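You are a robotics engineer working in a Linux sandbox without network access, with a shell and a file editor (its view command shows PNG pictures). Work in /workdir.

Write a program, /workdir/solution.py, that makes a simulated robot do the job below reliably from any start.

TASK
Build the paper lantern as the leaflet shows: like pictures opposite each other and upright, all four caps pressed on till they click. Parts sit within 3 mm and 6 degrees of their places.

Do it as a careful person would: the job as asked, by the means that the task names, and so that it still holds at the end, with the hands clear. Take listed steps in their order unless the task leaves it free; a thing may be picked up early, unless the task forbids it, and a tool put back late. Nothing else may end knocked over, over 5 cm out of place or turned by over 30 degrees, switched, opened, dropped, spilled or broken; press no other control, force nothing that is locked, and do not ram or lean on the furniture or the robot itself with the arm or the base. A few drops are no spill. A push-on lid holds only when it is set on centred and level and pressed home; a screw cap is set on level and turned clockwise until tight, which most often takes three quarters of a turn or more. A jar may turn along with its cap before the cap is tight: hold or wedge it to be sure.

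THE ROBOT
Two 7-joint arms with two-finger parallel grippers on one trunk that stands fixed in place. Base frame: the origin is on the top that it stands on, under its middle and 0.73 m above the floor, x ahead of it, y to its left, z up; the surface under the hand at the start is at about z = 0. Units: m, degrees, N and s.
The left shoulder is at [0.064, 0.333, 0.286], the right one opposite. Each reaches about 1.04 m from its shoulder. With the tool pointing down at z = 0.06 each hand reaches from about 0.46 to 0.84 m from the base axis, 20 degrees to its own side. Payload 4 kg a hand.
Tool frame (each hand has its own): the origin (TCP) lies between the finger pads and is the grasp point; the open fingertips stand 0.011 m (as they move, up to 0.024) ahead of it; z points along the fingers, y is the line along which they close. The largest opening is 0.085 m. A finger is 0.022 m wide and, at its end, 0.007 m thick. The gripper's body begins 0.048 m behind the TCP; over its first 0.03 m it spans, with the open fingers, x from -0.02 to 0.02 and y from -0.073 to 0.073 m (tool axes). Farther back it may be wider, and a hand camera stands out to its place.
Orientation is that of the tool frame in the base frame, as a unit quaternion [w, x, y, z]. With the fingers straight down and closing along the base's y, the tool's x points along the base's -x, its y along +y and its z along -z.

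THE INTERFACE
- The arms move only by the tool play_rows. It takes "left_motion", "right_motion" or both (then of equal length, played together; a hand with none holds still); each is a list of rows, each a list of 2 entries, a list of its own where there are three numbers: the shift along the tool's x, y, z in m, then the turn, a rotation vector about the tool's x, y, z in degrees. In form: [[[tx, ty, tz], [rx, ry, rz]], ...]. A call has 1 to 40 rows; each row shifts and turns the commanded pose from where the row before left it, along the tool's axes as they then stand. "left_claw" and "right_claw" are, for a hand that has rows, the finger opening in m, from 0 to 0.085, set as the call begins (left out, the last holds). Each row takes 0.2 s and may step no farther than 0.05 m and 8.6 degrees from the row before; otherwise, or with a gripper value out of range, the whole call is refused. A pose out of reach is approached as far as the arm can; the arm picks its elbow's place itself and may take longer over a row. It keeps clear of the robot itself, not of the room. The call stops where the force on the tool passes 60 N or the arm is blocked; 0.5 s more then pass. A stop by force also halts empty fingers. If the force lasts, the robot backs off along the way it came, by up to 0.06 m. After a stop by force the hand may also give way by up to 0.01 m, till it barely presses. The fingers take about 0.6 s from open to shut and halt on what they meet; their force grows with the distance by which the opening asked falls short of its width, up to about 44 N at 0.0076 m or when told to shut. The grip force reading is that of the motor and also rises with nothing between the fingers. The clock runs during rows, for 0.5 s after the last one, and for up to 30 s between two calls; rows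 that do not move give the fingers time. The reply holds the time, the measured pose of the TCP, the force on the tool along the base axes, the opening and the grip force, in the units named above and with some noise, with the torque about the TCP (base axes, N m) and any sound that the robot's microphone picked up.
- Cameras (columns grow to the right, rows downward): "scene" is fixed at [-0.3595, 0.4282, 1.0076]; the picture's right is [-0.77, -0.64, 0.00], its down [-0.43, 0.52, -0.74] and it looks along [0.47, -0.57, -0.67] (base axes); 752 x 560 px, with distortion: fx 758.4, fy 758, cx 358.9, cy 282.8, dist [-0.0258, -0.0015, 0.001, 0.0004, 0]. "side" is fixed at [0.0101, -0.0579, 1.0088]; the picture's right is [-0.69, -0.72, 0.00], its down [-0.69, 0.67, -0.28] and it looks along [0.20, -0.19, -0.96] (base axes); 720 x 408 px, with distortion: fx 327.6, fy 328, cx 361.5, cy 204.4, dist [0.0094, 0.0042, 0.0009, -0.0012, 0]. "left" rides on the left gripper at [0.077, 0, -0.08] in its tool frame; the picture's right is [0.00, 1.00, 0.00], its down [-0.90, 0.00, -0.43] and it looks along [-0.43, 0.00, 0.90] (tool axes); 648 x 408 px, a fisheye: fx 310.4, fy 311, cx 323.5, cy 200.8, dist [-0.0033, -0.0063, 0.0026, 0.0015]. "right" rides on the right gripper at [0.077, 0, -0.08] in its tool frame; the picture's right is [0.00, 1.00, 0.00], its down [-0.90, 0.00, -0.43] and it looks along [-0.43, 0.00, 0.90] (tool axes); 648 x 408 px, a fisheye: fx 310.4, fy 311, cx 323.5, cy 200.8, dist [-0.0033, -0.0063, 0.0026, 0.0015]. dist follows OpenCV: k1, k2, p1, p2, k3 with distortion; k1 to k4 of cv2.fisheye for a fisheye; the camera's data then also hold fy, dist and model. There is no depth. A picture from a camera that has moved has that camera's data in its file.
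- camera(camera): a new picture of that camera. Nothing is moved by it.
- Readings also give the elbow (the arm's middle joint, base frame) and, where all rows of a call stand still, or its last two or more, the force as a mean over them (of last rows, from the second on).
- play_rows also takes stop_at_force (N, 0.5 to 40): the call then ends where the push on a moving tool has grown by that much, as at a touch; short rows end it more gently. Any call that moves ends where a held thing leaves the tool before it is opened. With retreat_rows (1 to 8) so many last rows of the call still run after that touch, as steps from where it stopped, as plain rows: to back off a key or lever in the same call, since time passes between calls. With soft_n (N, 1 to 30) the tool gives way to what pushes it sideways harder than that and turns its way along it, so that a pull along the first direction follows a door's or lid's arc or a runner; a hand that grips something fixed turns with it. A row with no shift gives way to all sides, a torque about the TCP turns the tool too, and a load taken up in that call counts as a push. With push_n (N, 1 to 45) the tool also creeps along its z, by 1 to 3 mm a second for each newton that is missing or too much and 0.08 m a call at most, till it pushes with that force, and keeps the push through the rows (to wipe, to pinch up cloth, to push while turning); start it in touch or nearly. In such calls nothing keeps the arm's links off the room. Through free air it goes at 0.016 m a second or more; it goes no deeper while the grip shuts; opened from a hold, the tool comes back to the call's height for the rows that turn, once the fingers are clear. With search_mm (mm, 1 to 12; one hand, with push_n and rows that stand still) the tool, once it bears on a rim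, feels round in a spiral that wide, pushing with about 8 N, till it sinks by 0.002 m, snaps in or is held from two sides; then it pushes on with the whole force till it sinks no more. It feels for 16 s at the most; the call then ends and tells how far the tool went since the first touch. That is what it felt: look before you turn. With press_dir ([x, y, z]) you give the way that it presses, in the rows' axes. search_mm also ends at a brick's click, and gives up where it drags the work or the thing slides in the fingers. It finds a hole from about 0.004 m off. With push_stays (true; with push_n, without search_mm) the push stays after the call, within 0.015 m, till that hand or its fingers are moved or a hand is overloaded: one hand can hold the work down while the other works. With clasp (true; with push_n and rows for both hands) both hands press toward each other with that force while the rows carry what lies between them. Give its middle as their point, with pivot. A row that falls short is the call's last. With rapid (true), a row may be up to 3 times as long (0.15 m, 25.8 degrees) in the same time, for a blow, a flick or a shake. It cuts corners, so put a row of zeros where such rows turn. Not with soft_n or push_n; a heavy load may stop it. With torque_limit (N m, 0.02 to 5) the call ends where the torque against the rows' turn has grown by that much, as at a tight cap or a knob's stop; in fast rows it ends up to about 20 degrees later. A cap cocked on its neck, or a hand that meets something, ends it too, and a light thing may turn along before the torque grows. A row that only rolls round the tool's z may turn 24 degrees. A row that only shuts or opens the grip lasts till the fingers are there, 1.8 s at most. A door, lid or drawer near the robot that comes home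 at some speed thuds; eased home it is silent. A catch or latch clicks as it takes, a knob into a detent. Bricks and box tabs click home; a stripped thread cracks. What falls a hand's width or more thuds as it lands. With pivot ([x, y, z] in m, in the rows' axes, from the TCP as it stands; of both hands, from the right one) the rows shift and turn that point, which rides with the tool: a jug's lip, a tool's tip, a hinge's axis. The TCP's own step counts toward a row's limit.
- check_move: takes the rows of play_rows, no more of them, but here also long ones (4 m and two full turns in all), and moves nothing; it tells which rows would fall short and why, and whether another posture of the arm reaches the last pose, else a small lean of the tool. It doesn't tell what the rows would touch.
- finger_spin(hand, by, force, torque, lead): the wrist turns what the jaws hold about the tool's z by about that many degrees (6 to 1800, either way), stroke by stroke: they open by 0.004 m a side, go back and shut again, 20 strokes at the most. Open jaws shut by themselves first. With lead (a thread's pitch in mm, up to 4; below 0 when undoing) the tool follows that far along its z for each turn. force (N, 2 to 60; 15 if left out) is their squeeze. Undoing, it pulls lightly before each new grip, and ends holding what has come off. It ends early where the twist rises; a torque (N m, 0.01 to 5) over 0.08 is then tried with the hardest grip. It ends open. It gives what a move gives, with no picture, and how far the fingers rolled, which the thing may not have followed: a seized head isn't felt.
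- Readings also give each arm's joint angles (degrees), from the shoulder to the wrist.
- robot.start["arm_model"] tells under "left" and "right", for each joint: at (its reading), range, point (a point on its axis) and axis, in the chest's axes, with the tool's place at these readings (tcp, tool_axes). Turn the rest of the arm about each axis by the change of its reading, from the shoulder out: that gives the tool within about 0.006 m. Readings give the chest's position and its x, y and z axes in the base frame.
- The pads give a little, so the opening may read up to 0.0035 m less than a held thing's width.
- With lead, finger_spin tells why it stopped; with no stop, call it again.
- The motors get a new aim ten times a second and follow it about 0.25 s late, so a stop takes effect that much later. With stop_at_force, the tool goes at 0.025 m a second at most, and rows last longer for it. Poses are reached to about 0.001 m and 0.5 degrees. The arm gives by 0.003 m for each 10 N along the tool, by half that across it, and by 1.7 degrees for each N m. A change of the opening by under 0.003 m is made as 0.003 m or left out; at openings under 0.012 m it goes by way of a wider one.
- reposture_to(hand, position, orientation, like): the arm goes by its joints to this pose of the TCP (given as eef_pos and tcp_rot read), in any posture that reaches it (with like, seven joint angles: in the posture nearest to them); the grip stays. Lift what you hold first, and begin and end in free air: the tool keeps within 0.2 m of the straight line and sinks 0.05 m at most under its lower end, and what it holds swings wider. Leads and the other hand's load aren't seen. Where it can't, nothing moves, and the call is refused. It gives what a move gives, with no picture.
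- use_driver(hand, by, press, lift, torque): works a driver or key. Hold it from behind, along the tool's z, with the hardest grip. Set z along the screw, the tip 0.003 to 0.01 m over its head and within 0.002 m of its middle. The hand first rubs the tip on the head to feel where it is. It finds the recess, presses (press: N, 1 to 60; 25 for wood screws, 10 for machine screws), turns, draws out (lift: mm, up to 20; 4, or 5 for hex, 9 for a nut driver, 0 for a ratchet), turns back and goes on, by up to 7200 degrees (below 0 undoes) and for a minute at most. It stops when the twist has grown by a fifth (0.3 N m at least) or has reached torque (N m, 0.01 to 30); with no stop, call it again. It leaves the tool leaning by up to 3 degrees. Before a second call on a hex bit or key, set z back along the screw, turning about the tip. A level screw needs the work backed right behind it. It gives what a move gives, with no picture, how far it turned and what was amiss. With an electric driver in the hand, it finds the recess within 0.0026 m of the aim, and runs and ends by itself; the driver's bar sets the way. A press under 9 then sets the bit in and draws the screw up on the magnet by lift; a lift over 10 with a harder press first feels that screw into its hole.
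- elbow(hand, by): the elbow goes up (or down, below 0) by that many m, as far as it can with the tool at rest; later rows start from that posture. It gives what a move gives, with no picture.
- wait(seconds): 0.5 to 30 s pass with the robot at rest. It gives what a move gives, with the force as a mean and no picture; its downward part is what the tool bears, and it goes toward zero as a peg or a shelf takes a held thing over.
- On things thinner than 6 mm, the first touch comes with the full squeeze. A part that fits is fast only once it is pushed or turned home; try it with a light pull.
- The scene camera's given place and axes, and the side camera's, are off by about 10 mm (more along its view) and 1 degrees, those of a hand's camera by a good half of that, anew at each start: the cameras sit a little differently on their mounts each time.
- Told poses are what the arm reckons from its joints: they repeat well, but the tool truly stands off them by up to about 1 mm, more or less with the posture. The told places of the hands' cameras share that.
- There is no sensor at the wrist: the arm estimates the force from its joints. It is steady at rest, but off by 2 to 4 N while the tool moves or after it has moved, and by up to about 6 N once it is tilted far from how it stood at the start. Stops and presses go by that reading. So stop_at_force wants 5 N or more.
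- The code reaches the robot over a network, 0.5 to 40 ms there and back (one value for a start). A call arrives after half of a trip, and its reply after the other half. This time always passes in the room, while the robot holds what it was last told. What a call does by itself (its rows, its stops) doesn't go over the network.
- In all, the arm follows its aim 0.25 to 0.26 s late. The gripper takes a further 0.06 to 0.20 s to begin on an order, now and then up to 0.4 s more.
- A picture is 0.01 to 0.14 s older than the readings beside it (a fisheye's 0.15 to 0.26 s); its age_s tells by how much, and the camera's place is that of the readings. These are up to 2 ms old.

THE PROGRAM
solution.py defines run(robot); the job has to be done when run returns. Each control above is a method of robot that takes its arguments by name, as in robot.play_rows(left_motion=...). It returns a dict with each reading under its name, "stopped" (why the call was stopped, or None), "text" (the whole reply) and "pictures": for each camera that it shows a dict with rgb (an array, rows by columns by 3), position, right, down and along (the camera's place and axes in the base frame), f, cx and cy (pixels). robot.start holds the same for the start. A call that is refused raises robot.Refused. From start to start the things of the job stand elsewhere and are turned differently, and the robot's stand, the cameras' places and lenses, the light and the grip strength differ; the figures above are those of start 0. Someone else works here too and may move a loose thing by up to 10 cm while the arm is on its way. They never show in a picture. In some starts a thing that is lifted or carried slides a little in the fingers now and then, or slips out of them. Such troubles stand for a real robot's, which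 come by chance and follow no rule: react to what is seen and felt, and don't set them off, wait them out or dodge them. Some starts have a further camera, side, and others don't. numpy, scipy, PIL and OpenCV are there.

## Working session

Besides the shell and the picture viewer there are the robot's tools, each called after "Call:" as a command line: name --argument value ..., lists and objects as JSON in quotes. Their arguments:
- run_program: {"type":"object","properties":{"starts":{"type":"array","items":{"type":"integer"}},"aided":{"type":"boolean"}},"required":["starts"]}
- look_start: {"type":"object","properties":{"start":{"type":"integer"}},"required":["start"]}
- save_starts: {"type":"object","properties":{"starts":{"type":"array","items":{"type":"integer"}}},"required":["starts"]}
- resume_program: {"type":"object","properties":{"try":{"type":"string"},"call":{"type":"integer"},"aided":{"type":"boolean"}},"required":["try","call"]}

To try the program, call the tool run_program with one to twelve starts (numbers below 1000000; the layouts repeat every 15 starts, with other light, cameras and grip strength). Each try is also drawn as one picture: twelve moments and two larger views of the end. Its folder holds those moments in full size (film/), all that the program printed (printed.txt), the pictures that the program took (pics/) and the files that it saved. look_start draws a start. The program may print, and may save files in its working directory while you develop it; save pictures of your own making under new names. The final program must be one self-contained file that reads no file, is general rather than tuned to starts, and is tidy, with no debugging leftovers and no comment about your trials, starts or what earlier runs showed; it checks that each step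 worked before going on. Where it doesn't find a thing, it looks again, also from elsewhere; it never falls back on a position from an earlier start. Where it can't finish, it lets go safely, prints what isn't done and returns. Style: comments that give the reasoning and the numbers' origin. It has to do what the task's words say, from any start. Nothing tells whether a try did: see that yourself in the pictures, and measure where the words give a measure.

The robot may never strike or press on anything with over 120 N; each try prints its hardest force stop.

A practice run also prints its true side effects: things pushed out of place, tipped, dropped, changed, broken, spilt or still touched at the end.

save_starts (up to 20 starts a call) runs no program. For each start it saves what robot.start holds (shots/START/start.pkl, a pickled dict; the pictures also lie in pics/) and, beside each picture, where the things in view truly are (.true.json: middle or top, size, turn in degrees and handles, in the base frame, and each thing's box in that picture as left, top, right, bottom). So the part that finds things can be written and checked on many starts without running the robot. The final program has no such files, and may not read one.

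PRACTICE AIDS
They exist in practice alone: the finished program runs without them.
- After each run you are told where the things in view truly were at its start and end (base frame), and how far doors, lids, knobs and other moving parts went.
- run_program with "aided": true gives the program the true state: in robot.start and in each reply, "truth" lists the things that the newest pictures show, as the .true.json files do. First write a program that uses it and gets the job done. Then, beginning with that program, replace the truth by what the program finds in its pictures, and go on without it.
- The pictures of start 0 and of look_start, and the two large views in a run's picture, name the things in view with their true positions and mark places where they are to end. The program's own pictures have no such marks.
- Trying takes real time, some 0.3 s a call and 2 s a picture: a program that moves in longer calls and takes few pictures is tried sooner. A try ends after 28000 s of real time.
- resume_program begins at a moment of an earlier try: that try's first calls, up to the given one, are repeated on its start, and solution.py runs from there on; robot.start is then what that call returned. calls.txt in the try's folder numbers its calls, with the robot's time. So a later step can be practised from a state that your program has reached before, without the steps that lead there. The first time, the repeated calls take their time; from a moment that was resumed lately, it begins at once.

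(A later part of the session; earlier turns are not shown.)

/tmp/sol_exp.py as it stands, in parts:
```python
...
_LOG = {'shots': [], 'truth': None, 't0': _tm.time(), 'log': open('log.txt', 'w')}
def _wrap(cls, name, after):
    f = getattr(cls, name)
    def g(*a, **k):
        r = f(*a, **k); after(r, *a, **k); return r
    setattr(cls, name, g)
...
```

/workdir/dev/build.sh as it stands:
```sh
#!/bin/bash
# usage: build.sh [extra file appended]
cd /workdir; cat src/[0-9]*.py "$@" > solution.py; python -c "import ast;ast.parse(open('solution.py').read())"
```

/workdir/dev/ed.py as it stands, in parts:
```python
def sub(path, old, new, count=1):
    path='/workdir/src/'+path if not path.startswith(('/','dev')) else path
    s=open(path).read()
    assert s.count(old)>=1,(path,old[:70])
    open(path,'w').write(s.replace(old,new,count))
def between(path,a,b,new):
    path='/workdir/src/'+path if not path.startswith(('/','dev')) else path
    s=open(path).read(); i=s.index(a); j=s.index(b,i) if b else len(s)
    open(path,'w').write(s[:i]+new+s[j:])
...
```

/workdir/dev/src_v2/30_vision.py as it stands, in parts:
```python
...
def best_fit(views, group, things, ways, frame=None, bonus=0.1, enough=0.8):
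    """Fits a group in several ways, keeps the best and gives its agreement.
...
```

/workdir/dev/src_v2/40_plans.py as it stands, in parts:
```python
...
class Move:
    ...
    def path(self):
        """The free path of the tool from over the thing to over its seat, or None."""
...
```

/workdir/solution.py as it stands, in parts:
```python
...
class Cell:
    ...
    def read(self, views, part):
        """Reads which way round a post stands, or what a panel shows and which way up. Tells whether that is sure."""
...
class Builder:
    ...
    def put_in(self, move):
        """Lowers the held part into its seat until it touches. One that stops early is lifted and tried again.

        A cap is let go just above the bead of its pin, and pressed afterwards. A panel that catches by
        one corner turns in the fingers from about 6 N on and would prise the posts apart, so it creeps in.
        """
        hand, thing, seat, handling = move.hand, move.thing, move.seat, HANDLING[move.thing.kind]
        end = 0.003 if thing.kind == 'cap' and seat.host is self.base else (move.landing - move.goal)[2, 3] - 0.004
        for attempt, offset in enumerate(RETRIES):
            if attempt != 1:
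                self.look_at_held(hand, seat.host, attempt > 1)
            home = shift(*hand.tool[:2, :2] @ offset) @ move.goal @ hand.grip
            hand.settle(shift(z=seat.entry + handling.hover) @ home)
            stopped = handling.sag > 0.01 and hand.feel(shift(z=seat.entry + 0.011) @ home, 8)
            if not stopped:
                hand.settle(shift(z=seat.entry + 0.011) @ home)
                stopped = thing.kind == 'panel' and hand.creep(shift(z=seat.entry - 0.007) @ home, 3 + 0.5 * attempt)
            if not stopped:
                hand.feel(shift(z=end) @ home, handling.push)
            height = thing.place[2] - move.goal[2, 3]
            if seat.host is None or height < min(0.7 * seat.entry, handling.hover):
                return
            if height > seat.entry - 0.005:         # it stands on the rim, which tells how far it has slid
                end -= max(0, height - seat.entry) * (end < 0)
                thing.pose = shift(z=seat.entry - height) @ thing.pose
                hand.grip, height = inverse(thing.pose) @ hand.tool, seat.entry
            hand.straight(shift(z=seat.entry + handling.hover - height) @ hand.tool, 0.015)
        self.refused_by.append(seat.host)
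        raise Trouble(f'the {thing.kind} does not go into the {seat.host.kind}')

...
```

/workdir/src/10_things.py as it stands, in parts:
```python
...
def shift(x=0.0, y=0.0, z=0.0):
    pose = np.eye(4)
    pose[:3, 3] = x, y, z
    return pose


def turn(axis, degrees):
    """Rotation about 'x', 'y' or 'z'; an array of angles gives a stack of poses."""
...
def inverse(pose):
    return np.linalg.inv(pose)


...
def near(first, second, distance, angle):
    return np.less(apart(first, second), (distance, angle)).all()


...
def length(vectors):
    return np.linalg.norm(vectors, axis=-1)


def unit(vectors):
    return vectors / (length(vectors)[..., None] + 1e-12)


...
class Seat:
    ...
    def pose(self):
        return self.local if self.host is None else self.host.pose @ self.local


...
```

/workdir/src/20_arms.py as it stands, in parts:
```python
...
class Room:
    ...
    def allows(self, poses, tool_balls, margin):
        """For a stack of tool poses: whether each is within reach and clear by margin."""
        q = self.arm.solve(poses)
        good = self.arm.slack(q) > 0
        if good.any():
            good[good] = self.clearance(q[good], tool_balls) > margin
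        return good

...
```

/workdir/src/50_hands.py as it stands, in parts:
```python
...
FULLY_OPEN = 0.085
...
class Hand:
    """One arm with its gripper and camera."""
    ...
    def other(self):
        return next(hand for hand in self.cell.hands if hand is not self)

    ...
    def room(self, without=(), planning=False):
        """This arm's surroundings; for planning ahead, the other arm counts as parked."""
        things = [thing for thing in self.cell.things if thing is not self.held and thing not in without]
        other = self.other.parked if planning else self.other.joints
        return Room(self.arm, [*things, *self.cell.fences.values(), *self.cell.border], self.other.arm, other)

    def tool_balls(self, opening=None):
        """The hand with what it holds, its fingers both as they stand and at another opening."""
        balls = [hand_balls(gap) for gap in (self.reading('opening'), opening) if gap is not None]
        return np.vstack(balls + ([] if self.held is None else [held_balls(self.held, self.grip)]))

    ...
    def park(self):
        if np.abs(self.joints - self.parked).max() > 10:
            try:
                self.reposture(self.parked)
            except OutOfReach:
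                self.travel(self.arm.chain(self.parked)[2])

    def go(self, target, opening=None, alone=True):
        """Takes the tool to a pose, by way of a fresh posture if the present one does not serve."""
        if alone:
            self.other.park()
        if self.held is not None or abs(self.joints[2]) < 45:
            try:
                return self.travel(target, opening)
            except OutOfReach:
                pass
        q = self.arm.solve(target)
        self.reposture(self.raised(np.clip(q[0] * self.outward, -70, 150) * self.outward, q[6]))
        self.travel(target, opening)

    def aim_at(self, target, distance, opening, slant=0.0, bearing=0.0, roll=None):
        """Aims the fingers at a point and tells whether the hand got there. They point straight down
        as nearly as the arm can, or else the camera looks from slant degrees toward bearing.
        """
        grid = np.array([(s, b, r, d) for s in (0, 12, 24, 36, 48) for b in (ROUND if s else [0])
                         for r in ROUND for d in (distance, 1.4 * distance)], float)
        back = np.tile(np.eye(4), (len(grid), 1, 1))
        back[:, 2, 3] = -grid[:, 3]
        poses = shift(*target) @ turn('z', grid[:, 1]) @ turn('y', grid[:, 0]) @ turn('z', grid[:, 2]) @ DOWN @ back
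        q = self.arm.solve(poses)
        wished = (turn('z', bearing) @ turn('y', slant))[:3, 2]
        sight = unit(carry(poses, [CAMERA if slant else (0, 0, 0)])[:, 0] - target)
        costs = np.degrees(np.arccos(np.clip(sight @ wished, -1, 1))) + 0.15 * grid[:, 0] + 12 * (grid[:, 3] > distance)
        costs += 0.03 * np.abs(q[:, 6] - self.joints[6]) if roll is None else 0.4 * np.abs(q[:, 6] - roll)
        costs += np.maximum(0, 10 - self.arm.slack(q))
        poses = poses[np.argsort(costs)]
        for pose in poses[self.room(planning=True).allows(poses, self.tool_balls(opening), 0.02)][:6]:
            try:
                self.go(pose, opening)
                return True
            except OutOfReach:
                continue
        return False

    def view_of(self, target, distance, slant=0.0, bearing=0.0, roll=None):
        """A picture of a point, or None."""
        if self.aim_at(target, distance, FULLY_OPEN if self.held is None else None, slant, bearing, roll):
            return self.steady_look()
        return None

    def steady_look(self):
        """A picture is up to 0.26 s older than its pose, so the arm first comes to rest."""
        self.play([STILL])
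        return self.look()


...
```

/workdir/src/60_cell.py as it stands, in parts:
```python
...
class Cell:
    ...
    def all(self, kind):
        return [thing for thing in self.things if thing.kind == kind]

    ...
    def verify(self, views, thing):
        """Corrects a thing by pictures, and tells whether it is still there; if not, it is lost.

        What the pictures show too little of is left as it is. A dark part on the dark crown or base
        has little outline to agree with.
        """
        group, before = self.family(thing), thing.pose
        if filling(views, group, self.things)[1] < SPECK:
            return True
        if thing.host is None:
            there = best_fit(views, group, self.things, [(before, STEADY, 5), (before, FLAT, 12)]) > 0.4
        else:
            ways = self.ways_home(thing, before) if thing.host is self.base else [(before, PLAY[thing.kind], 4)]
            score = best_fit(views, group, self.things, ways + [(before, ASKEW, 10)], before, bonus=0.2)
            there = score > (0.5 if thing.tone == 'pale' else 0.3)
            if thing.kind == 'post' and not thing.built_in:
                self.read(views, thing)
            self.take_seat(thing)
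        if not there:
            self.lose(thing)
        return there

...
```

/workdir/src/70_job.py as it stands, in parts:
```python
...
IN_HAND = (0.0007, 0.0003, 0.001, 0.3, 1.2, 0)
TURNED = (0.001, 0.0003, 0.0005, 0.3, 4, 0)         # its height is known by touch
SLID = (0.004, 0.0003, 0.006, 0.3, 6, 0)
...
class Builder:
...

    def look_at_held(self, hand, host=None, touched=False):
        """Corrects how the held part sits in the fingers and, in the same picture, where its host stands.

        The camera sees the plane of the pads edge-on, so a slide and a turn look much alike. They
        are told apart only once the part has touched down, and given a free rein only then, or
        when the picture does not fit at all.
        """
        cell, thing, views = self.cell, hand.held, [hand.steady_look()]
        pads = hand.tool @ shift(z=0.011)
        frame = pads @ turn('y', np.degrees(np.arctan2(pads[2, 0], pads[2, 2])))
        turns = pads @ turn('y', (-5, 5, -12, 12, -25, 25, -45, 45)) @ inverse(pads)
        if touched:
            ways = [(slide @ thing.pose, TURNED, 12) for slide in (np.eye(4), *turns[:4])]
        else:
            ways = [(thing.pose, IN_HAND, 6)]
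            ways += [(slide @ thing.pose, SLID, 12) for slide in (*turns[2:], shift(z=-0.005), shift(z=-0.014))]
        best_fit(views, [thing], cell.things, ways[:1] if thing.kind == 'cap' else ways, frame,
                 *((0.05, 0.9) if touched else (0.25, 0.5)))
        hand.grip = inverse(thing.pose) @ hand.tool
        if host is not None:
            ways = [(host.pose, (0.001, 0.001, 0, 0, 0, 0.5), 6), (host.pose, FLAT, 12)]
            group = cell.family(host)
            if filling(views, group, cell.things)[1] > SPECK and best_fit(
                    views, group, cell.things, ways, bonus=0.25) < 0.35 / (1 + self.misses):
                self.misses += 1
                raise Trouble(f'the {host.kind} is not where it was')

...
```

```bash
cd /workdir && python - <<'E'
import sys; sys.path.insert(0,'dev')
from ed import *
sub(C,"""            there = score > (0.5 if thing.tone == 'pale' else 0.3)
""","""            strict = thing.kind == 'panel' and thing.host is self.base      # askew, most of its face still agrees
            there = score > (0.62 if strict else 0.5 if thing.tone == 'pale' else 0.3)
""")
sub(H,"def aim_at(self, target, distance, opening, slant=0.0, bearing=0.0, roll=None):","def aim_at(self, target, distance, opening, slant=0.0, bearing=0.0, roll=None, alone=True):")
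sub(H,"""        for pose in poses[self.room(planning=True).allows(poses, self.tool_balls(opening), 0.02)][:6]:
            try:
                self.go(pose, opening)
""","""        for pose in poses[self.room(planning=alone).allows(poses, self.tool_balls(opening), 0.02)][:6]:
            try:
                self.go(pose, opening, alone)
""")
sub(H,"""    def view_of(self, target, distance, slant=0.0, bearing=0.0, roll=None):
        \"\"\"A picture of a point, or None.\"\"\"
        if self.aim_at(target, distance, FULLY_OPEN if self.held is None else None, slant, bearing, roll):
            return self.steady_look()
        return None
""","""    def view_of(self, target, distance, slant=0.0, bearing=0.0, roll=None, alone=True):
        \"\"\"A picture of a point, or None.\"\"\"
        if self.aim_at(target, distance, FULLY_OPEN if self.held is None else None, slant, bearing, roll, alone):
            return self.steady_look()
        return None

    def view_of_face(self, panel):
        \"\"\"A picture of either face of a panel that the other hand holds, or None. The hand then withdraws.\"\"\"
        view = None
        for normal in sorted(np.outer((1, -1), panel.pose[:3, 1]), key=lambda n: n @ (panel.place - self.arm.foot)):
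            seen = self.view_of(panel.middle, 0.2, 65, np.degrees(np.arctan2(normal[1], normal[0])), alone=False)
            if seen and abs(unit(seen.eye - panel.middle) @ normal) > 0.4:
                view = seen
                break
        self.park()
        return view
""")
sub(H,"""        \"\"\"Takes the tool to a pose, by way of a fresh posture if the present one does not serve.\"\"\"
""","""        \"\"\"Takes the tool to a pose, by way of a fresh posture if the present one does not serve.

        To work alone, it first has the other arm make room.
        \"\"\"
""")
between(J,"    def look_at_held(self","        if host is not None:\n","""    def look_at_held(self, hand, host=None, touched=False):
        \"\"\"Corrects how the held part sits in the fingers and, in the same picture, where its host stands.

        The camera sees the plane of the pads edge-on, so a slide and a turn look much alike. They
        are told apart only once the part has touched down, and given a free rein only then, or
        when the picture does not fit at all. A panel shows least, so then the other hand looks too.
        \"\"\"
        cell, thing, views = self.cell, hand.held, [hand.steady_look()]
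        before, pads = thing.pose, hand.tool @ shift(z=0.011)
        frame = pads @ turn('y', np.degrees(np.arctan2(pads[2, 0], pads[2, 2])))
        turns = pads @ turn('y', (0, -5, 5, -12, 12, -25, 25, -45, 45)) @ inverse(pads)
        slid = [(slide @ before, SLID, 12) for slide in (*turns[3:], shift(z=-0.005), shift(z=-0.014))]
        if touched:
            best_fit(views, [thing], cell.things, [(way @ before, TURNED, 12) for way in turns[:5]], frame, 0.05, 0.9)
        else:
            ways = [(before, IN_HAND, 6)] + slid * (thing.kind != 'cap')
            best_fit(views, [thing], cell.things, ways, frame, 0.25, 0.5)
        if thing.kind == 'panel' and (touched or not near(before, thing.pose, 0.006, 3)):
            if face := hand.other.view_of_face(thing):
                ways = [(shift(z=-sunk) @ way @ before, SLID, 12) for sunk in (0, 0.014) for way in turns[[0, 3, 4, 5, 6]]]
                best_fit(views + [face], [thing], cell.things, [(thing.pose, SLID, 12)] + ways, frame, 0, 0.9)
        hand.grip = inverse(thing.pose) @ hand.tool
""")
E
sed -n '/def look_at_held/,/def deliver/p' src/70_job.py; cat dev/ed.py
cat > dev/twist.py <<'E'


# ===== development: mislead the model about how a panel is held =====
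_grasp = Hand.grasp
_TW = np.random.default_rng(int(_tm.time()))
def _misgrasp(self, thing, grip):
    _grasp(self, thing, grip)
    if thing.kind == 'panel': _LOG['twist'] = (_TW.choice((-1, 1)) * _TW.uniform(3, 18), _TW.uniform(0, 0.012))
Hand.grasp = _misgrasp
_lah = Builder.look_at_held
def _mislook(self, hand, host=None, touched=False):
    if _LOG.get('twist') and (host is not None or _TW.uniform() < 0.5):
        a, z = _LOG.pop('twist'); print('NOTE model turned by %.1f, raised by %.1f' % (a, z * 1e3))
        hand.grip = hand.grip @ shift(z=0.011) @ turn('y', a) @ shift(z=z - 0.011); hand.held.pose = hand.tool @ inverse(hand.grip)
    return _lah(self, hand, host, touched)
Builder.look_at_held = _mislook
_wrap(Hand, 'view_of_face', lambda r, s, p: print('    [%d] face view' % _LOG['spy'].n, r and ('%.2f at %.2f' % (abs(unit(r.eye - p.middle) @ p.pose[:3, 1]), length(r.eye - p.middle)))))
E
```

```text
    def look_at_held(self, hand, host=None, touched=False):
        """Corrects how the held part sits in the fingers and, in the same picture, where its host stands.

        The camera sees the plane of the pads edge-on, so a slide and a turn look much alike. They
        are told apart only once the part has touched down, and given a free rein only then, or
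        when the picture does not fit at all. A panel shows least, so then the other hand looks too.
        """
        cell, thing, views = self.cell, hand.held, [hand.steady_look()]
        before, pads = thing.pose, hand.tool @ shift(z=0.011)
        frame = pads @ turn('y', np.degrees(np.arctan2(pads[2, 0], pads[2, 2])))
        turns = pads @ turn('y', (0, -5, 5, -12, 12, -25, 25, -45, 45)) @ inverse(pads)
        slid = [(slide @ before, SLID, 12) for slide in (*turns[3:], shift(z=-0.005), shift(z=-0.014))]
        if touched:
            best_fit(views, [thing], cell.things, [(way @ before, TURNED, 12) for way in turns[:5]], frame, 0.05, 0.9)
        else:
            ways = [(before, IN_HAND, 6)] + slid * (thing.kind != 'cap')
            best_fit(views, [thing], cell.things, ways, frame, 0.25, 0.5)
        if thing.kind == 'panel' and (touched or not near(before, thing.pose, 0.006, 3)):
            if face := hand.other.view_of_face(thing):
                ways = [(shift(z=-sunk) @ way @ before, SLID, 12) for sunk in (0, 0.014) for way in turns[[0, 3, 4, 5, 6]]]
                best_fit(views + [face], [thing], cell.things, [(thing.pose, SLID, 12)] + ways, frame, 0, 0.9)
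        hand.grip = inverse(thing.pose) @ hand.tool
        if host is not None:
            ways = [(host.pose, (0.001, 0.001, 0, 0, 0, 0.5), 6), (host.pose, FLAT, 12)]
            group = cell.family(host)
            if filling(views, group, cell.things)[1] > SPECK and best_fit(
                    views, group, cell.things, ways, bonus=0.25) < 0.35 / (1 + self.misses):
                self.misses += 1
                raise Trouble(f'the {host.kind} is not where it was')

    def deliver(self, move):
def sub(path, old, new, count=1):
    path='/workdir/src/'+path if not path.startswith(('/','dev')) else path
    s=open(path).read()
    assert s.count(old)>=1,(path,old[:70])
    open(path,'w').write(s.replace(old,new,count))
def between(path,a,b,new):
    path='/workdir/src/'+path if not path.startswith(('/','dev')) else path
    s=open(path).read(); i=s.index(a); j=s.index(b,i) if b else len(s)
    open(path,'w').write(s[:i]+new+s[j:])
T,A,V,P,H,C,J='10_things.py 20_arms.py 30_vision.py 40_plans.py 50_hands.py 60_cell.py 70_job.py'.split()
K='65_clasp.py'
```

```bash
cd /workdir && python - <<'E'
import sys; sys.path.insert(0,'dev')
from ed import *
between(J,"    def look_at_held(self","        if host is not None:\n","""    def fit_held(self, hand, views, touched):
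        \"\"\"Corrects how the held part sits in the fingers.

        The camera sees the plane of the pads edge-on, so a slide and a turn look much alike. They
        are told apart only once the part has touched down, and given a free rein only then, or
        when the picture does not fit at all. A panel shows so little that the other hand has to help.
        \"\"\"
        things, thing, before, pads = self.cell.things, hand.held, hand.held.pose, hand.tool @ shift(z=0.011)
        frame = pads @ turn('y', np.degrees(np.arctan2(pads[2, 0], pads[2, 2])))
        turned = pads @ turn('y', (0, -5, 5, -12, 12, -25, 25, -45, 45)) @ inverse(pads) @ before
        if touched:
            best_fit(views, [thing], things, [(pose, TURNED, 12) for pose in turned[:5]], frame, 0.05, 0.9)
        else:
            slid = (*turned[3:], shift(z=-0.005) @ before, shift(z=-0.014) @ before) * (thing.kind != 'cap')
            ways = [(before, IN_HAND, 6)] + [(pose, SLID, 12) for pose in slid]
            best_fit(views, [thing], things, ways, frame, 0.25, 0.5)
        if thing.kind == 'panel' and (touched or not near(before, thing.pose, 0.003, 2)):
            if face := hand.other.view_of_face(thing):
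                ways = [(pose, SLID, 12) for pose in (thing.pose, *turned[:7], *shift(z=-0.014) @ turned[:7])]
                best_fit(views + [face], [thing], things, ways, frame, 0, 0.9)
        hand.grip = inverse(thing.pose) @ hand.tool

    def look_at_held(self, hand, host=None, touched=False):
        \"\"\"Looks at the held part and, in the same picture, at where its host stands.\"\"\"
        cell, views = self.cell, [hand.steady_look()]
        self.fit_held(hand, views, touched)
""")
sub(J,"""            if attempt != 1:
                self.look_at_held(hand, seat.host, attempt > 1)
""","""            if attempt != 1:
                self.look_at_held(hand, seat.host, attempt > 1)
            elif thing.kind == 'panel':         # the other hand sees how far it has slid
                continue
""")
E
dev/build.sh dev/trace.py dev/twist.py && python -c "import ast;ast.parse(open('solution.py').read())"; awk 'length>120' src/*.py
```

```text
(no output)
```

Call:
run_program --starts '[2023,2024,2026,2027]' --aided true

```text
start 2023: the program ran to its end; ended at 1306 s after 1006 calls; force stops 0; side effects: none; picture: runs/078_start2023/film.png
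truly, at the start (base frame, m): lantern base middle [0.419, -0.026, 0.013], turned -153.0 degrees; battery candle middle [0.648, -0.116, 0.036], turned -33.0 degrees; grooved post middle [0.352, 0.154, 0.095], turned 88.0 degrees; grooved post middle [0.354, 0.204, 0.095], turned 178.0 degrees; grooved post middle [0.355, 0.254, 0.095], turned 88.0 degrees; grooved post middle [0.357, 0.304, 0.095], turned -2.0 degrees; toadstool panel middle [0.572, -0.233, 0.071], turned 95.0 degrees; fir panel middle [0.527, -0.238, 0.071], turned 95.0 degrees; toadstool panel middle [0.438, -0.246, 0.071], turned 95.0 degrees; fir panel middle [0.482, -0.242, 0.071], turned 95.0 degrees; crown frame middle [0.546, 0.299, 0.006], turned -64.0 degrees; post cap middle [0.629, 0.076, 0.011], turned -90.0 degrees; post cap middle [0.561, 0.015, 0.011], turned 172.0 degrees; post cap middle [0.609, 0.03, 0.011], turned -119.0 degrees; post cap middle [0.416, 0.284, 0.011], turned -79.0 degrees; panel rack middle [0.507, -0.239, 0.014], turned 95.0 degrees
truly, at the end (base frame, m): lantern base middle [0.42, -0.026, 0.013], turned -153.0 degrees; battery candle middle [0.42, -0.026, 0.052], turned -10.0 degrees; grooved post middle [0.402, -0.118, 0.102], turned 27.0 degrees; grooved post middle [0.443, 0.058, 0.097], turned -153.0 degrees; grooved post middle [0.506, -0.066, 0.101], turned 117.0 degrees; grooved post middle [0.341, 0.004, 0.097], turned -63.0 degrees; toadstool panel middle [0.392, 0.03, 0.091], turned -152.0 degrees; fir panel middle [0.37, -0.053, 0.091], turned 117.0 degrees; toadstool panel middle [0.453, -0.091, 0.092], turned 26.0 degrees; fir panel middle [0.478, -0.012, 0.112], turned -64.0 degrees; crown frame middle [0.546, 0.299, 0.006], turned -64.0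 degrees; post cap middle [0.629, 0.076, 0.011], turned -90.0 degrees; post cap middle [0.561, 0.015, 0.011], turned 172.0 degrees; post cap middle [0.609, 0.03, 0.011], turned -119.0 degrees; post cap middle [0.416, 0.284, 0.011], turned -79.0 degrees

start 2024: the program ran to its end; ended at 873 s after 676 calls; force stops 0; side effects: none; picture: runs/078_start2024/film.png
truly, at the start (base frame, m): lantern base middle [0.49, -0.006, 0.013], turned 79.0 degrees; battery candle middle [0.652, -0.142, 0.036], turned -122.0 degrees; grooved post middle [0.435, 0.176, 0.095], turned 103.0 degrees; grooved post middle [0.424, 0.224, 0.095], turned -167.0 degrees; grooved post middle [0.413, 0.273, 0.095], turned 103.0 degrees; grooved post middle [0.401, 0.322, 0.095], turned 13.0 degrees; toadstool panel middle [0.549, -0.211, 0.071], turned 88.0 degrees; fir panel middle [0.504, -0.209, 0.071], turned 88.0 degrees; toadstool panel middle [0.414, -0.206, 0.071], turned 88.0 degrees; fir panel middle [0.459, -0.207, 0.071], turned 88.0 degrees; crown frame middle [0.573, 0.262, 0.006], turned -87.0 degrees; post cap middle [0.637, -0.239, 0.011], turned -95.0 degrees; post cap middle [0.618, 0.032, 0.011], turned 27.0 degrees; post cap middle [0.613, 0.093, 0.011], turned 63.0 degrees; post cap middle [0.357, 0.103, 0.011], turned -14.0 degrees; panel rack middle [0.484, -0.208, 0.014], turned 88.0 degrees
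truly, at the end (base frame, m): lantern base middle [0.49, -0.006, 0.013], turned 79.0 degrees; battery candle middle [0.49, -0.006, 0.052], turned -104.0 degrees; grooved post middle [0.559, 0.04, 0.097], turned 169.0 degrees; grooved post middle [0.463, 0.148, 0.034], turned 13.0 degrees; grooved post middle [0.42, -0.057, 0.097], turned -11.0 degrees; grooved post middle [0.535, -0.074, 0.097], turned 79.0 degrees; toadstool panel middle [0.547, -0.211, 0.071], turned 88.0 degrees; fir panel middle [0.502, -0.209, 0.071], turned 88.0 degrees; toadstool panel middle [0.437, 0.029, 0.105], turned 79.0 degrees; fir panel middle [0.457, -0.207, 0.071], turned 88.0 degrees; crown frame middle [0.573, 0.262, 0.006], turned -87.0 degrees; post cap middle [0.637, -0.239, 0.011], turned -95.0 degrees; post cap middle [0.618, 0.032, 0.011], turned 27.0 degrees; post cap middle [0.613, 0.093, 0.011], turned 63.0 degrees; post cap middle [0.357, 0.103, 0.011], turned -14.0 degrees

start 2026: the program ran to its end; ended at 1661 s after 1150 calls; force stops 0; side effects: none; picture: runs/078_start2026/film.png
truly, at the start (base frame, m): lantern base middle [0.276, -0.162, 0.013], turned -162.0 degrees; battery candle middle [0.104, -0.151, 0.036], turned -104.0 degrees; grooved post middle [0.331, -0.324, 0.095], turned -106.0 degrees; grooved post middle [0.317, -0.372, 0.095], turned -16.0 degrees; grooved post middle [0.303, -0.42, 0.095], turned -106.0 degrees; grooved post middle [0.289, -0.468, 0.095], turned 164.0 degrees; toadstool panel middle [0.206, 0.139, 0.071], turned -90.0 degrees; fir panel middle [0.251, 0.139, 0.071], turned -90.0 degrees; toadstool panel middle [0.341, 0.139, 0.071], turned -90.0 degrees; fir panel middle [0.296, 0.139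, 0.071], turned -90.0 degrees; crown frame middle [0.094, -0.49, 0.006], turned 14.0 degrees; post cap middle [0.126, -0.009, 0.011], turned -177.0 degrees; post cap middle [0.099, 0.167, 0.011], turned 59.0 degrees; post cap middle [0.09, 0.031, 0.011], turned -101.0 degrees; post cap middle [0.049, -0.189, 0.011], turned -118.0 degrees; paper lantern leaflet middle [0.515, -0.074, 0.133], turned -86.0 degrees
truly, at the end (base frame, m): lantern base middle [0.276, -0.163, 0.013], turned -162.0 degrees; battery candle middle [0.276, -0.163, 0.052], turned -84.0 degrees; grooved post middle [0.203, -0.125, 0.097], turned -72.0 degrees; grooved post middle [0.135, -0.257, 0.01], turned -84.0 degrees; grooved post middle [0.238, -0.235, 0.097], turned 18.0 degrees; grooved post middle [0.313, -0.089, 0.097], turned -163.0 degrees; toadstool panel middle [0.209, 0.14, 0.071], turned -90.0 degrees; fir panel middle [0.251, 0.14, 0.071], turned -90.0 degrees; toadstool panel middle [0.224, -0.308, 0.016], turned -100.0 degrees; fir panel middle [0.296, 0.139, 0.071], turned -90.0 degrees; crown frame middle [0.094, -0.49, 0.006], turned 14.0 degrees; post cap middle [0.126, -0.009, 0.011], turned -177.0 degrees; post cap middle [0.099, 0.167, 0.011], turned 59.0 degrees; post cap middle [0.09, 0.031, 0.011], turned -101.0 degrees; post cap middle [0.049, -0.189, 0.011], turned -118.0 degrees

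start 2027: the program ran to its end; ended at 2193 s after 1901 calls; force stops 0; side effects: none; picture: runs/078_start2027/film.png
truly, at the start (base frame, m): lantern base middle [0.348, 0.228, 0.013], turned 96.0 degrees; battery candle middle [0.283, 0.047, 0.036], turned 121.0 degrees; grooved post middle [0.385, 0.414, 0.095], turned 47.0 degrees; grooved post middle [0.419, 0.451, 0.095], turned 137.0 degrees; grooved post middle [0.453, 0.488, 0.095], turned 47.0 degrees; grooved post middle [0.487, 0.524, 0.095], turned -43.0 degrees; toadstool panel middle [0.211, 0.09, 0.071], turned 53.0 degrees; fir panel middle [0.175, 0.117, 0.071], turned 53.0 degrees; toadstool panel middle [0.104, 0.172, 0.071], turned 53.0 degrees; fir panel middle [0.14, 0.145, 0.071], turned 53.0 degrees; crown frame middle [0.712, 0.42, 0.006], turned -63.0 degrees; post cap middle [0.566, 0.173, 0.011], turned 19.0 degrees; post cap middle [0.456, 0.119, 0.011], turned 53.0 degrees; post cap middle [0.443, 0.371, 0.011], turned -121.0 degrees; post cap middle [0.632, 0.243, 0.011], turned -62.0 degrees; paper lantern leaflet middle [0.262, 0.535, 0.133], turned 37.0 degrees
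truly, at the end (base frame, m): lantern base middle [0.349, 0.228, 0.013], turned 96.0 degrees; battery candle middle [0.349, 0.227, 0.052], turned 131.0 degrees; grooved post middle [0.401, 0.291, 0.097], turned -174.0 degrees; grooved post middle [0.413, 0.176, 0.097], turned 96.0 degrees; grooved post middle [0.297, 0.164, 0.097], turned 6.0 degrees; grooved post middle [0.479, 0.517, 0.034], turned 140.0 degrees; toadstool panel middle [0.311, 0.308, 0.027], turned -150.0 degrees; fir panel middle [0.173, 0.119, 0.071], turned 53.0 degrees; toadstool panel middle [0.103, 0.173, 0.071], turned 53.0 degrees; fir panel middle [0.137, 0.146, 0.071], turned 53.0 degrees; crown frame middle [0.712, 0.42, 0.006], turned -63.0 degrees; post cap middle [0.566, 0.173, 0.011], turned 19.0 degrees; post cap middle [0.456, 0.119, 0.011], turned 53.0 degrees; post cap middle [0.443, 0.371, 0.011], turned -121.0 degrees; post cap middle [0.632, 0.243, 0.011], turned -62.0 degrees; paper lantern leaflet middle [0.262, 0.531, 0.133], turned 36.0 degrees
```

```bash
cd /workdir && for s in 2023 2024 2026 2027; do echo "== $s"; sed -n '/^MOVE.*panel/,$p' runs/078_start$s/printed.txt | grep "NOTE\|fit_held\|face view\|Going\|Cannot\|check_part panel\|MOVE" | head -24 | cut -c1-130; done
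```

```text
== 2023
MOVE [354] t=443 right panel [ 0.436 -0.246  0.006] to base cost 4 lean 0/0 cpu 0.6
NOTE model turned by 12.9, raised by 10.2
    [378] fit_held panel(1) 0.82 by [0.4 0.1 0.1] 0.2 err [  1.9 -11.3  11.7] 0.3 t0 toadstool
    [382] fit_held panel(1) 0.92 by [ 0.1 -0.1  0.1] 0.1 err [-11.   -6.7   8.2] -0.3 t13 toadstool
    [390] fit_held panel(1) 0.63 by [14.   6.8  1.3] 14.4 err [  1.4   0.1 -14.5] 0.5 t15 toadstool
    [399] face view 0.89 at 0.28
    [399] fit_held panel(1) 0.71 by [-1.2 -0.7 15. ] 0.7 err [ 0.2 -0.6  0.5] 0.4 t15 toadstool
    [427] check_part panel(1) 0.87 by [-0.2  0.3  0.2] 0.1 err [ 0.1 -1.1  0.2] 0.2 t0 toadstool
MOVE [427] t=534 right panel [ 0.571 -0.236  0.006] to base cost 4 lean 0/0 cpu 0.2
NOTE model turned by -5.3, raised by 6.0
    [446] fit_held panel(1) 0.73 by [-0.   0.3 -0.2] 0.4 err [ 0.9 -4.4  5.3] -0.2 t0 toadstool
    [451] fit_held panel(1) 0.59 by [ 0.  -0.3  0. ] 0.2 err [4.  1.  5.2] 0.1 t5 toadstool
    [459] fit_held panel(1) 0.46 by [-10.7  -5.7   1. ] 10.8 err [ -3.4  -3.  -17.1] 0.1 t10 toadstool
    [467] face view 0.89 at 0.28
    [467] fit_held panel(1) 0.50 by [0.8 0.5 0.1] 0.3 err [ -2.6  -2.5 -17. ] 0.1 t10 toadstool
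    [498] check_part panel(1) 0.95 by [ 0.1 -0.2  0.1] 0.2 err [ 1.  -0.8  0.1] -0.6 t0 toadstool
MOVE [498] t=614 right panel [ 0.526 -0.237  0.006] to base cost 1 lean 0/0 cpu 0.7
    [519] fit_held panel(1) 0.98 by [-0.2 -0.2  0. ] 0.2 err [ 0.2 -0.9  2.8] 0.2 t0 fir
NOTE model turned by -11.1, raised by 10.6
    [524] fit_held panel(1) 0.64 by [-0.2 -0.2  0. ] 0.2 err [ 4.3 -9.3 13.5] 0.3 t1 fir
    [532] fit_held panel(1) 0.72 by [-7.6 14.7  1.6] 14.6 err [ -1.6   3.  -14.2] 0.1 t14 fir
    [544] face view 0.69 at 0.28
    [544] fit_held panel(1) 0.38 by [-0.2  0.3  1. ] 0.6 err [ -1.8   2.3 -13.2] 0.1 t13 fir
    [577] check_part panel(1) 0.93 by [0.3 0.1 0.1] 0.4 err [-0.4  0.3  0.1] -0.0 t0 fir
== 2024
MOVE [342] t=414 left panel [ 0.412 -0.205  0.006] to base cost 2 lean 1/0 cpu 1.3
    [364] fit_held panel(1) 0.98 by [-0.1 -0.4  0.1] 0.3 err [-1.1  0.1 -0.4] -0.3 t1 toadstool
NOTE model turned by 10.2, raised by 11.2
    [369] fit_held panel(1) 0.61 by [ 0.   0.1 -0. ] 0.1 err [-2.9 -8.7 10.9] -0.3 t0 toadstool
    [398] check_part panel(1) 0.44 by [-0.2  0.   0. ] 0.2 err [ -6.  -23.5 -14. ] -0.4 t54 toadstool
Going on after this: the panel is not where it was put
Cannot finish: a panel is nowhere to be seen
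== 2026
MOVE [360] t=462 left panel [0.343 0.139 0.006] to base cost 3 lean 0/0 cpu 0.3
NOTE model turned by 12.9, raised by 10.2
    [384] fit_held panel(1) 0.77 by [ 0.2 -0.1  0.1] 0.2 err [ 1.3 10.7 11.9] 0.3 t0 toadstool
    [390] fit_held panel(1) 0.55 by [-0.1  0.4 -0. ] 0.3 err [12.7  3.9 10.1] -0.2 t13 toadstool
    [421] check_part panel(1) 0.36 by [ 0.2 -0.7  0. ] 0.5 err [ 24.    6.5 -13. ] -0.5 t56 toadstool
Going on after this: the panel is not where it was put
MOVE [760] t=1055 right post [ 0.348 -0.199  0.013] to base cost 5 lean 5/0 cpu 0.1
    [782] fit_held post(1) 0.89 by [-0.1  0.1  0. ] 0.1 err [ 0.2 -0.1  0.1] -0.2 t4 
    [786] fit_held post(1) 0.81 by [ 0. -0.  0.] 0.0 err [-0.1 -0.2 -0.3] -0.2 t0 
    [810] fit_held post(1) 0.92 by [ 3.   1.4 -0.1] 4.6 err [1.  0.6 0.3] -0.3 t5 
MOVE [828] t=1125 right post [ 0.348 -0.2    0.012] to post rack cost 10 lean 5/0 cpu 498.5
Going on after this: the right arm cannot bring the post to its place that way
MOVE [835] t=1166 right post [ 0.348 -0.2    0.012] to post rack cost 11 lean 4/0 cpu 504.2
    [852] fit_held post(1) 0.80 by [-0.2  0.  -0. ] 0.1 err [ 4.5  1.6 -0.1] 0.9 t0 
    [857] fit_held post(1) 0.80 by [-0.1  0.1 -0. ] 0.1 err [ 5.  -1.4  0.5] 1.6 t5 
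MOVE [871] t=1233 left post [ 0.301 -0.418  0.01 ] to base cost 195 lean 30/30 cpu 97.7
    [893] fit_held post(1) 0.63 by [-0.2 -0.7 -0. ] 0.7 err [ 0.6 -0.2 -1.9] 0.4 t0 
    [899] fit_held post(1) 0.82 by [-0.1 -0.  -0.1] 0.0 err [-0.2  0.  -2.6] -0.4 t0 
    [923] fit_held post(1) 0.70 by [-0.2 -0.   0. ] 0.1 err [-0.1 -0.8  0.2] 0.6 t1 
MOVE [941] t=1346 left panel [ 0.197 -0.249  0.053] to base cost 61 lean 26/30 cpu 0.9
Going on after this: the fingers did not get hold of the panel
Going on after this: every way with the post has failed once
Cannot finish: neither arm can bring the post to its place
== 2027
MOVE [351] t=424 left panel [0.21  0.091 0.006] to base cost 8 lean 0/0 cpu 1.2
    [370] fit_held panel(1) 0.99 by [ 0.5 -0.1  0.1] 0.2 err [ 0.2 -0.4  0.7] -0.0 t0 toadstool
NOTE model turned by 10.2, raised by 11.2
    [375] fit_held panel(1) 0.71 by [ 0.1 -0.  -0. ] 0.1 err [-8.8 -1.6 12.4] 0.5 t0 toadstool
    [405] check_part panel(1) 0.44 by [ 0. -0. -0.] 0.2 err [-23.5  -2.6 -13. ] -1.0 t56 toadstool
Going on after this: the panel is not where it was put
MOVE [577] t=728 right post [0.285 0.28  0.013] to base cost 5 lean 4/0 cpu 1.9
    [602] fit_held post(1) 0.61 by [-0.  -0.1 -0.5] 0.1 err [ 0.9 -0.5  0.6] 0.5 t5 
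    [606] fit_held post(1) 0.71 by [-0.2  0.   0.1] 0.2 err [ 0.3 -0.4  0.1] 0.1 t0 
MOVE [622] t=783 left post [0.285 0.278 0.014] to post rack cost 23 lean 4/0 cpu 3.6
    [646] fit_held post(1) 0.54 by [0.5 0.1 0. ] 0.4 err [-4.1 -0.5  0.9] -0.0 t1 
    [651] fit_held post(1) 0.62 by [-0.2 -0.1 -0. ] 0.2 err [-2.9 -3.4  1.8] -0.2 t4 
MOVE [661] t=837 left post [0.382 0.413 0.01 ] to base cost 5 lean 0/0 cpu 1.1
    [682] fit_held post(1) 0.81 by [-0.4 -0.1 -0. ] 0.3 err [-0.1  0.1 -0.7] 0.4 t0 
    [687] fit_held post(1) 0.44 by [-0.1 -0.4 -0. ] 0.2 err [-0.8  0.1 -0.1] 0.8 t0 
    [711] fit_held post(1) 0.73 by [ 0.6 -0.1 -0.1] 0.2 err [-0.  -0.1  0.3] -0.2 t1 
    [724] fit_held post(1) 0.66 by [-0.4  0.3 -0. ] 0.6 err [-0.3 -0.  -0.8] -0.2 t1 
MOVE [742] t=917 left panel [0.42  0.293 0.068] to panel rack cost 77 lean 11/45 cpu 2.2
Going on after this: the panel is not where it was
MOVE [806] t=1015 left post [0.414 0.293 0.034] to [0.499 0.14  0.01 ] cost 13 lean 9/0 cpu 2.3
    [825] fit_held post(1) 0.72 by [ 0.3 -0.5 -0.4] 0.1 err [-0.1 -1.   1.7] -0.5 t99 
    [830] fit_held post(1) 0.79 by [ 0.  -0.3  0.4] 0.0 err [-0.1 -0.1  1.1] -33.5 t91 
MOVE [844] t=1052 left post [0.499 0.139 0.01 ] to base cost 196 lean 60/30 cpu 0.9
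    [865] fit_held post(1) 0.87 by [-0.5  0.  -0.2] 0.3 err [-0.3 -0.4 -0.5] 15.1 t90 
```

```bash
cd /workdir && for x in "032_start2000 406" "032_start2001 512" "057_start3003 466" "057_start3006 427" "053_start2017 446" "053_start2022 547" "039_start2012 356"; do set -- $x; echo "== $x"; grep -A9 -B2 "\[$2\] look_at_held panel" runs/$1/printed.txt | grep -v "review\|base(\|rack(" | cut -c1-175 | head -8; done; echo; grep -l "slipped out" runs/0*/printed.txt | while read f; do n=$(grep -c "NOTE dropping" $f); [ $n = 0 ] && echo $f $(grep -h "slipped out" $f | sed 's/Going on after this: the //;s/ slipped.*//'); done
```

```text
== 032_start2000 406
    [391] fetch panel(1) 0.77 by [-0.2  0.3 -0. ] 0.3 err [-0.9  0.6 -0. ] 0.5 t2 toadstool
    [406] look_at_held panel(1) 0.52 by [ 0.5  0.  -0. ] 0.4 err [ 0.8  1.9 25. ] 0.4 t1 toadstool
  [408] t=515.9 play_rows stopped in row 12 (right hand): the held thing left the tool ['heard: thud'] [0.2916, 0.2622, 0.3304] F [-0.1, 0.6, -0.7] 0.0 29.5
Going on after this: the panel slipped out of the right hand
    [429] find panel(1) 0.37 by [ -77.8  -34.9 -268.6] 90.3 err [  1.8  -3.5 -17.3] -0.5 t90 toadstool
    [429] find panel(1) 0.95 by [-0.7  2.5 17.2] 19.0 err [ 1.1 -0.9 -0.1] -0.5 t90 toadstool
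    [429] find panel(1) 0.09 by [200.7 204.3  32.1] 172.8 err [ 30.8 142.4 -39. ] -55.4 t0 toadstool
    [429] find panel(1) 0.28 by [ 2.7  3.1 20.5] 16.9 err [ 33.5 145.6 -18.5] -48.0 t0 toadstool
== 032_start2001 512
    [500] fetch panel(1) 0.45 by [-1.   0.4 -0. ] 1.3 err [-0.9  0.9 -0. ] 1.2 t3 toadstool
    [512] look_at_held panel(1) 0.63 by [-0.   0.8  0. ] 0.7 err [ 0.1  0.8 25.7] 0.0 t1 toadstool
  [514] t=695.6 play_rows stopped in row 14 (right hand): the held thing left the tool ['heard: thud'] [0.4863, -0.1395, 0.3139] F [-1.0, -0.9, 0.4] 0.0 35.2
Going on after this: the panel slipped out of the right hand
    [531] find panel(1) 0.50 by [  70.5   41.3 -252.1] 175.8 err [  0.9   1.4 -11.3] 0.0 t79 toadstool
    [531] find panel(1) 0.91 by [-0.6 -0.9 10.4] 10.8 err [ 0.3  0.5 -0.9] 0.2 t79 toadstool
    [531] find panel(1) 0.07 by [  16.5 -125.7   62.3] 121.4 err [24.5 64.6 -6. ] -27.6 t0 fir
    [531] find panel(1) 0.10 by [ 8.4 -1.7 94.5] 14.4 err [32.9 62.9 88.5] -27.7 t0 fir
== 057_start3003 466
    [451] fetch panel(1) 0.91 by [-0.1  0.  -0. ] 0.1 err [-2.2  1.5 -0. ] -0.4 t2 toadstool
    [466] look_at_held panel(1) 0.69 by [ 0.1  0.5 -0. ] 0.4 err [-0.2 -0.5 24.3] -0.2 t0 toadstool
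NOTE dropping at row 20 of 21 [ 0.52  -0.006  0.32 ] call 467
Going on after this: the panel slipped out of the right hand
    [486] find panel(1) 0.25 by [   4.3   -2.3 -195.9] 0.4 err [  3.2  -1.5 -26. ] 0.3 t0 toadstool
    [486] find panel(1) 0.68 by [-2.5  1.1 26.8] 0.3 err [ 0.6 -0.4  0.8] 0.4 t0 toadstool
    [486] find panel(1) 0.63 by [-0.4  0.2 -0.7] 0.2 err [ 0.3 -0.2  0.1] 0.3 t0 toadstool
    [486] find panel(1) 0.11 by [  0.1  10.7 -26.1] 8.9 err [  0.4  10.5 -26. ] 9.2 t0 toadstool
== 057_start3006 427
    [412] fetch panel(1) 0.92 by [-0.1  0.1 -0. ] 0.2 err [-1.6 -0.1 -0. ] -0.0 t2 toadstool
    [427] look_at_held panel(1) 0.74 by [ 0.2 -0.6 -0.1] 0.6 err [-0.7 -0.5 23.8] 0.2 t1 toadstool
NOTE dropping at row 13 of 20 [ 0.523 -0.017  0.307] call 428
  [429] t=550.2 play_rows  ['heard: thud'] [0.4506, 0.0172, 0.3157] F [0.4, 0.1, -0.7] 0.0127 0.0
Going on after this: the panel slipped out of the right hand
  [438] t=574.4 elbow  ['left hand out of reach, approached as far as the arm can: row 1'] [0.3633, 0.0177, 0.252] F [1.6, 1.0, 4.7] 0.0852 0.1
    [451] find panel(1) 0.42 by [  60.7  -13.3 -253.8] 94.3 err [  0.7   0.3 -15.3] 0.3 t81 toadstool
    [451] find panel(1) 0.91 by [-0.5 -0.3 16. ] 12.3 err [0.2 0.  0.7] 0.1 t81 toadstool
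== 053_start2017 446
    [426] fetch panel(1) 0.92 by [-0.  -0.4 -0. ] 0.1 err [ 1.6  0.  -0. ] -0.3 t2 toadstool
    [441] look_at_held panel(1) 0.96 by [-0.1 -0.2  0. ] 0.2 err [-0.3  0.4  1.5] -0.2 t0 toadstool
    [446] look_at_held panel(1) 0.86 by [ 0.2  0.3 -0. ] 0.2 err [-0.4  0.6 11.8] -0.2 t0 toadstool
  [468] t=614.6 play_rows stopped in row 25 (right hand): the force on the tool change [] [0.1965, -0.0346, 0.1615] F [0.6, -0.1, -0.4] 0.0053 24.6
    [477] check_part panel(1) 0.95 by [-0.  -0.2  0. ] 0.3 err [-0.  1.  0.] -0.4 t0 toadstool
MOVE [477] t=623 left panel [0.346 0.299 0.006] to base cost 3 lean 0/0 cpu 0.2
    [486] fetch panel(1) 0.99 by [0.1 0.6 0. ] 0.2 err [-1. -0. -0.] -0.3 t0 toadstool
    [501] look_at_held panel(1) 0.98 by [-0.4 -0.1  0.1] 0.2 err [-0.   0.3 -0.2] -0.4 t0 toadstool
== 053_start2022 547
    [527] fetch panel(1) 0.98 by [ 0.2 -0.3  0. ] 0.0 err [ 0.9 -0.4 -0. ] -0.4 t0 fir
    [542] look_at_held panel(1) 0.98 by [-0.1  0.   0.1] 0.1 err [ 1.4  0.2 -0.5] -0.3 t0 fir
    [547] look_at_held panel(1) 0.83 by [ 0.3 -0.3 -0. ] 0.3 err [-0.1  0.7 10.1] 0.3 t1 fir
  [570] t=754.0 play_rows stopped in row 25 (right hand): the force on the tool change [] [0.4128, -0.2766, 0.1605] F [0.2, 0.3, 1.8] 0.0053 28.0
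    [578] check_part panel(1) 0.94 by [-0.4 -0.3  0.1] 0.1 err [ 0.5 -0.2  0.1] 0.5 t0 fir
MOVE [578] t=761 right crown [ 0.499 -0.625  0.   ] to base cost 2 lean 0/0 cpu 2.5
  [581] t=769.5 elbow  ['right hand out of reach, approached as far as the arm can: row 1'] [0.5503, -0.657, 0.1005] F [-1.0, 1.0, 1.6] 0.052 0.0
    [583] fetch crown(1) 0.95 by [-0.2  0.7  0. ] 0.1 err [ 0.4 -1.3  0.1] -0.2 t0 
== 039_start2012 356
    [337] fetch panel(1) 0.92 by [ 0.2  0.1 -0. ] 0.3 err [-1.3  2.2 -0. ] -0.1 t2 toadstool
    [352] look_at_held panel(1) 0.88 by [ 0.5 -0.3 -0.3] 0.1 err [-0.1  0.8 -0.4] 0.1 t0 toadstool
    [356] look_at_held panel(1) 0.75 by [ 0.3  0.1 -0.1] 0.3 err [-0.2  0.1  8.4] -0.3 t1 toadstool
  [374] t=479.9 play_rows stopped in row 26 (left hand): the force on the tool changed [] [0.3417, 0.2864, 0.1593] F [0.2, 0.7, 1.4] 0.0053 23.0
    [385] check_part panel(1) 0.94 by [-0.  -0.3  0.2] 0.3 err [-0.  -0.   0.2] -0.1 t0 toadstool
MOVE [385] t=492 right panel [0.101 0.173 0.006] to base cost 2 lean 0/0 cpu 1.9
    [392] fetch panel(1) 0.99 by [ 0.4  0.6 -0. ] 0.1 err [ 0.5  0.9 -0. ] 0.0 t0 toadstool
    [406] look_at_held panel(1) 0.99 by [ 0.  -0.3 -0.1] 0.2 err [ 0.   0.8 -0.2] 0.1 t0 toadstool

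runs/017_start19/printed.txt Going on after: the panel
runs/020_start32/printed.txt post
runs/020_start37/printed.txt panel
runs/021_start39/printed.txt post
runs/023_start37/printed.txt cap
runs/023_start45/printed.txt cap cap
runs/023_start46/printed.txt cap cap
runs/023_start48/printed.txt crown cap
runs/023_start52/printed.txt crown
runs/024_start3/printed.txt the panel
runs/026_start61/printed.txt panel
runs/028_start1001/printed.txt crown
runs/028_start1003/printed.txt panel
runs/028_start1004/printed.txt post
runs/028_start1005/printed.txt cap
runs/032_start2000/printed.txt panel
runs/032_start2001/printed.txt post panel
runs/039_start2012/printed.txt cap
runs/048_start1012/printed.txt panel cap
runs/048_start1013/printed.txt post
runs/049_start1009/printed.txt crown crown
runs/053_start2022/printed.txt cap
```

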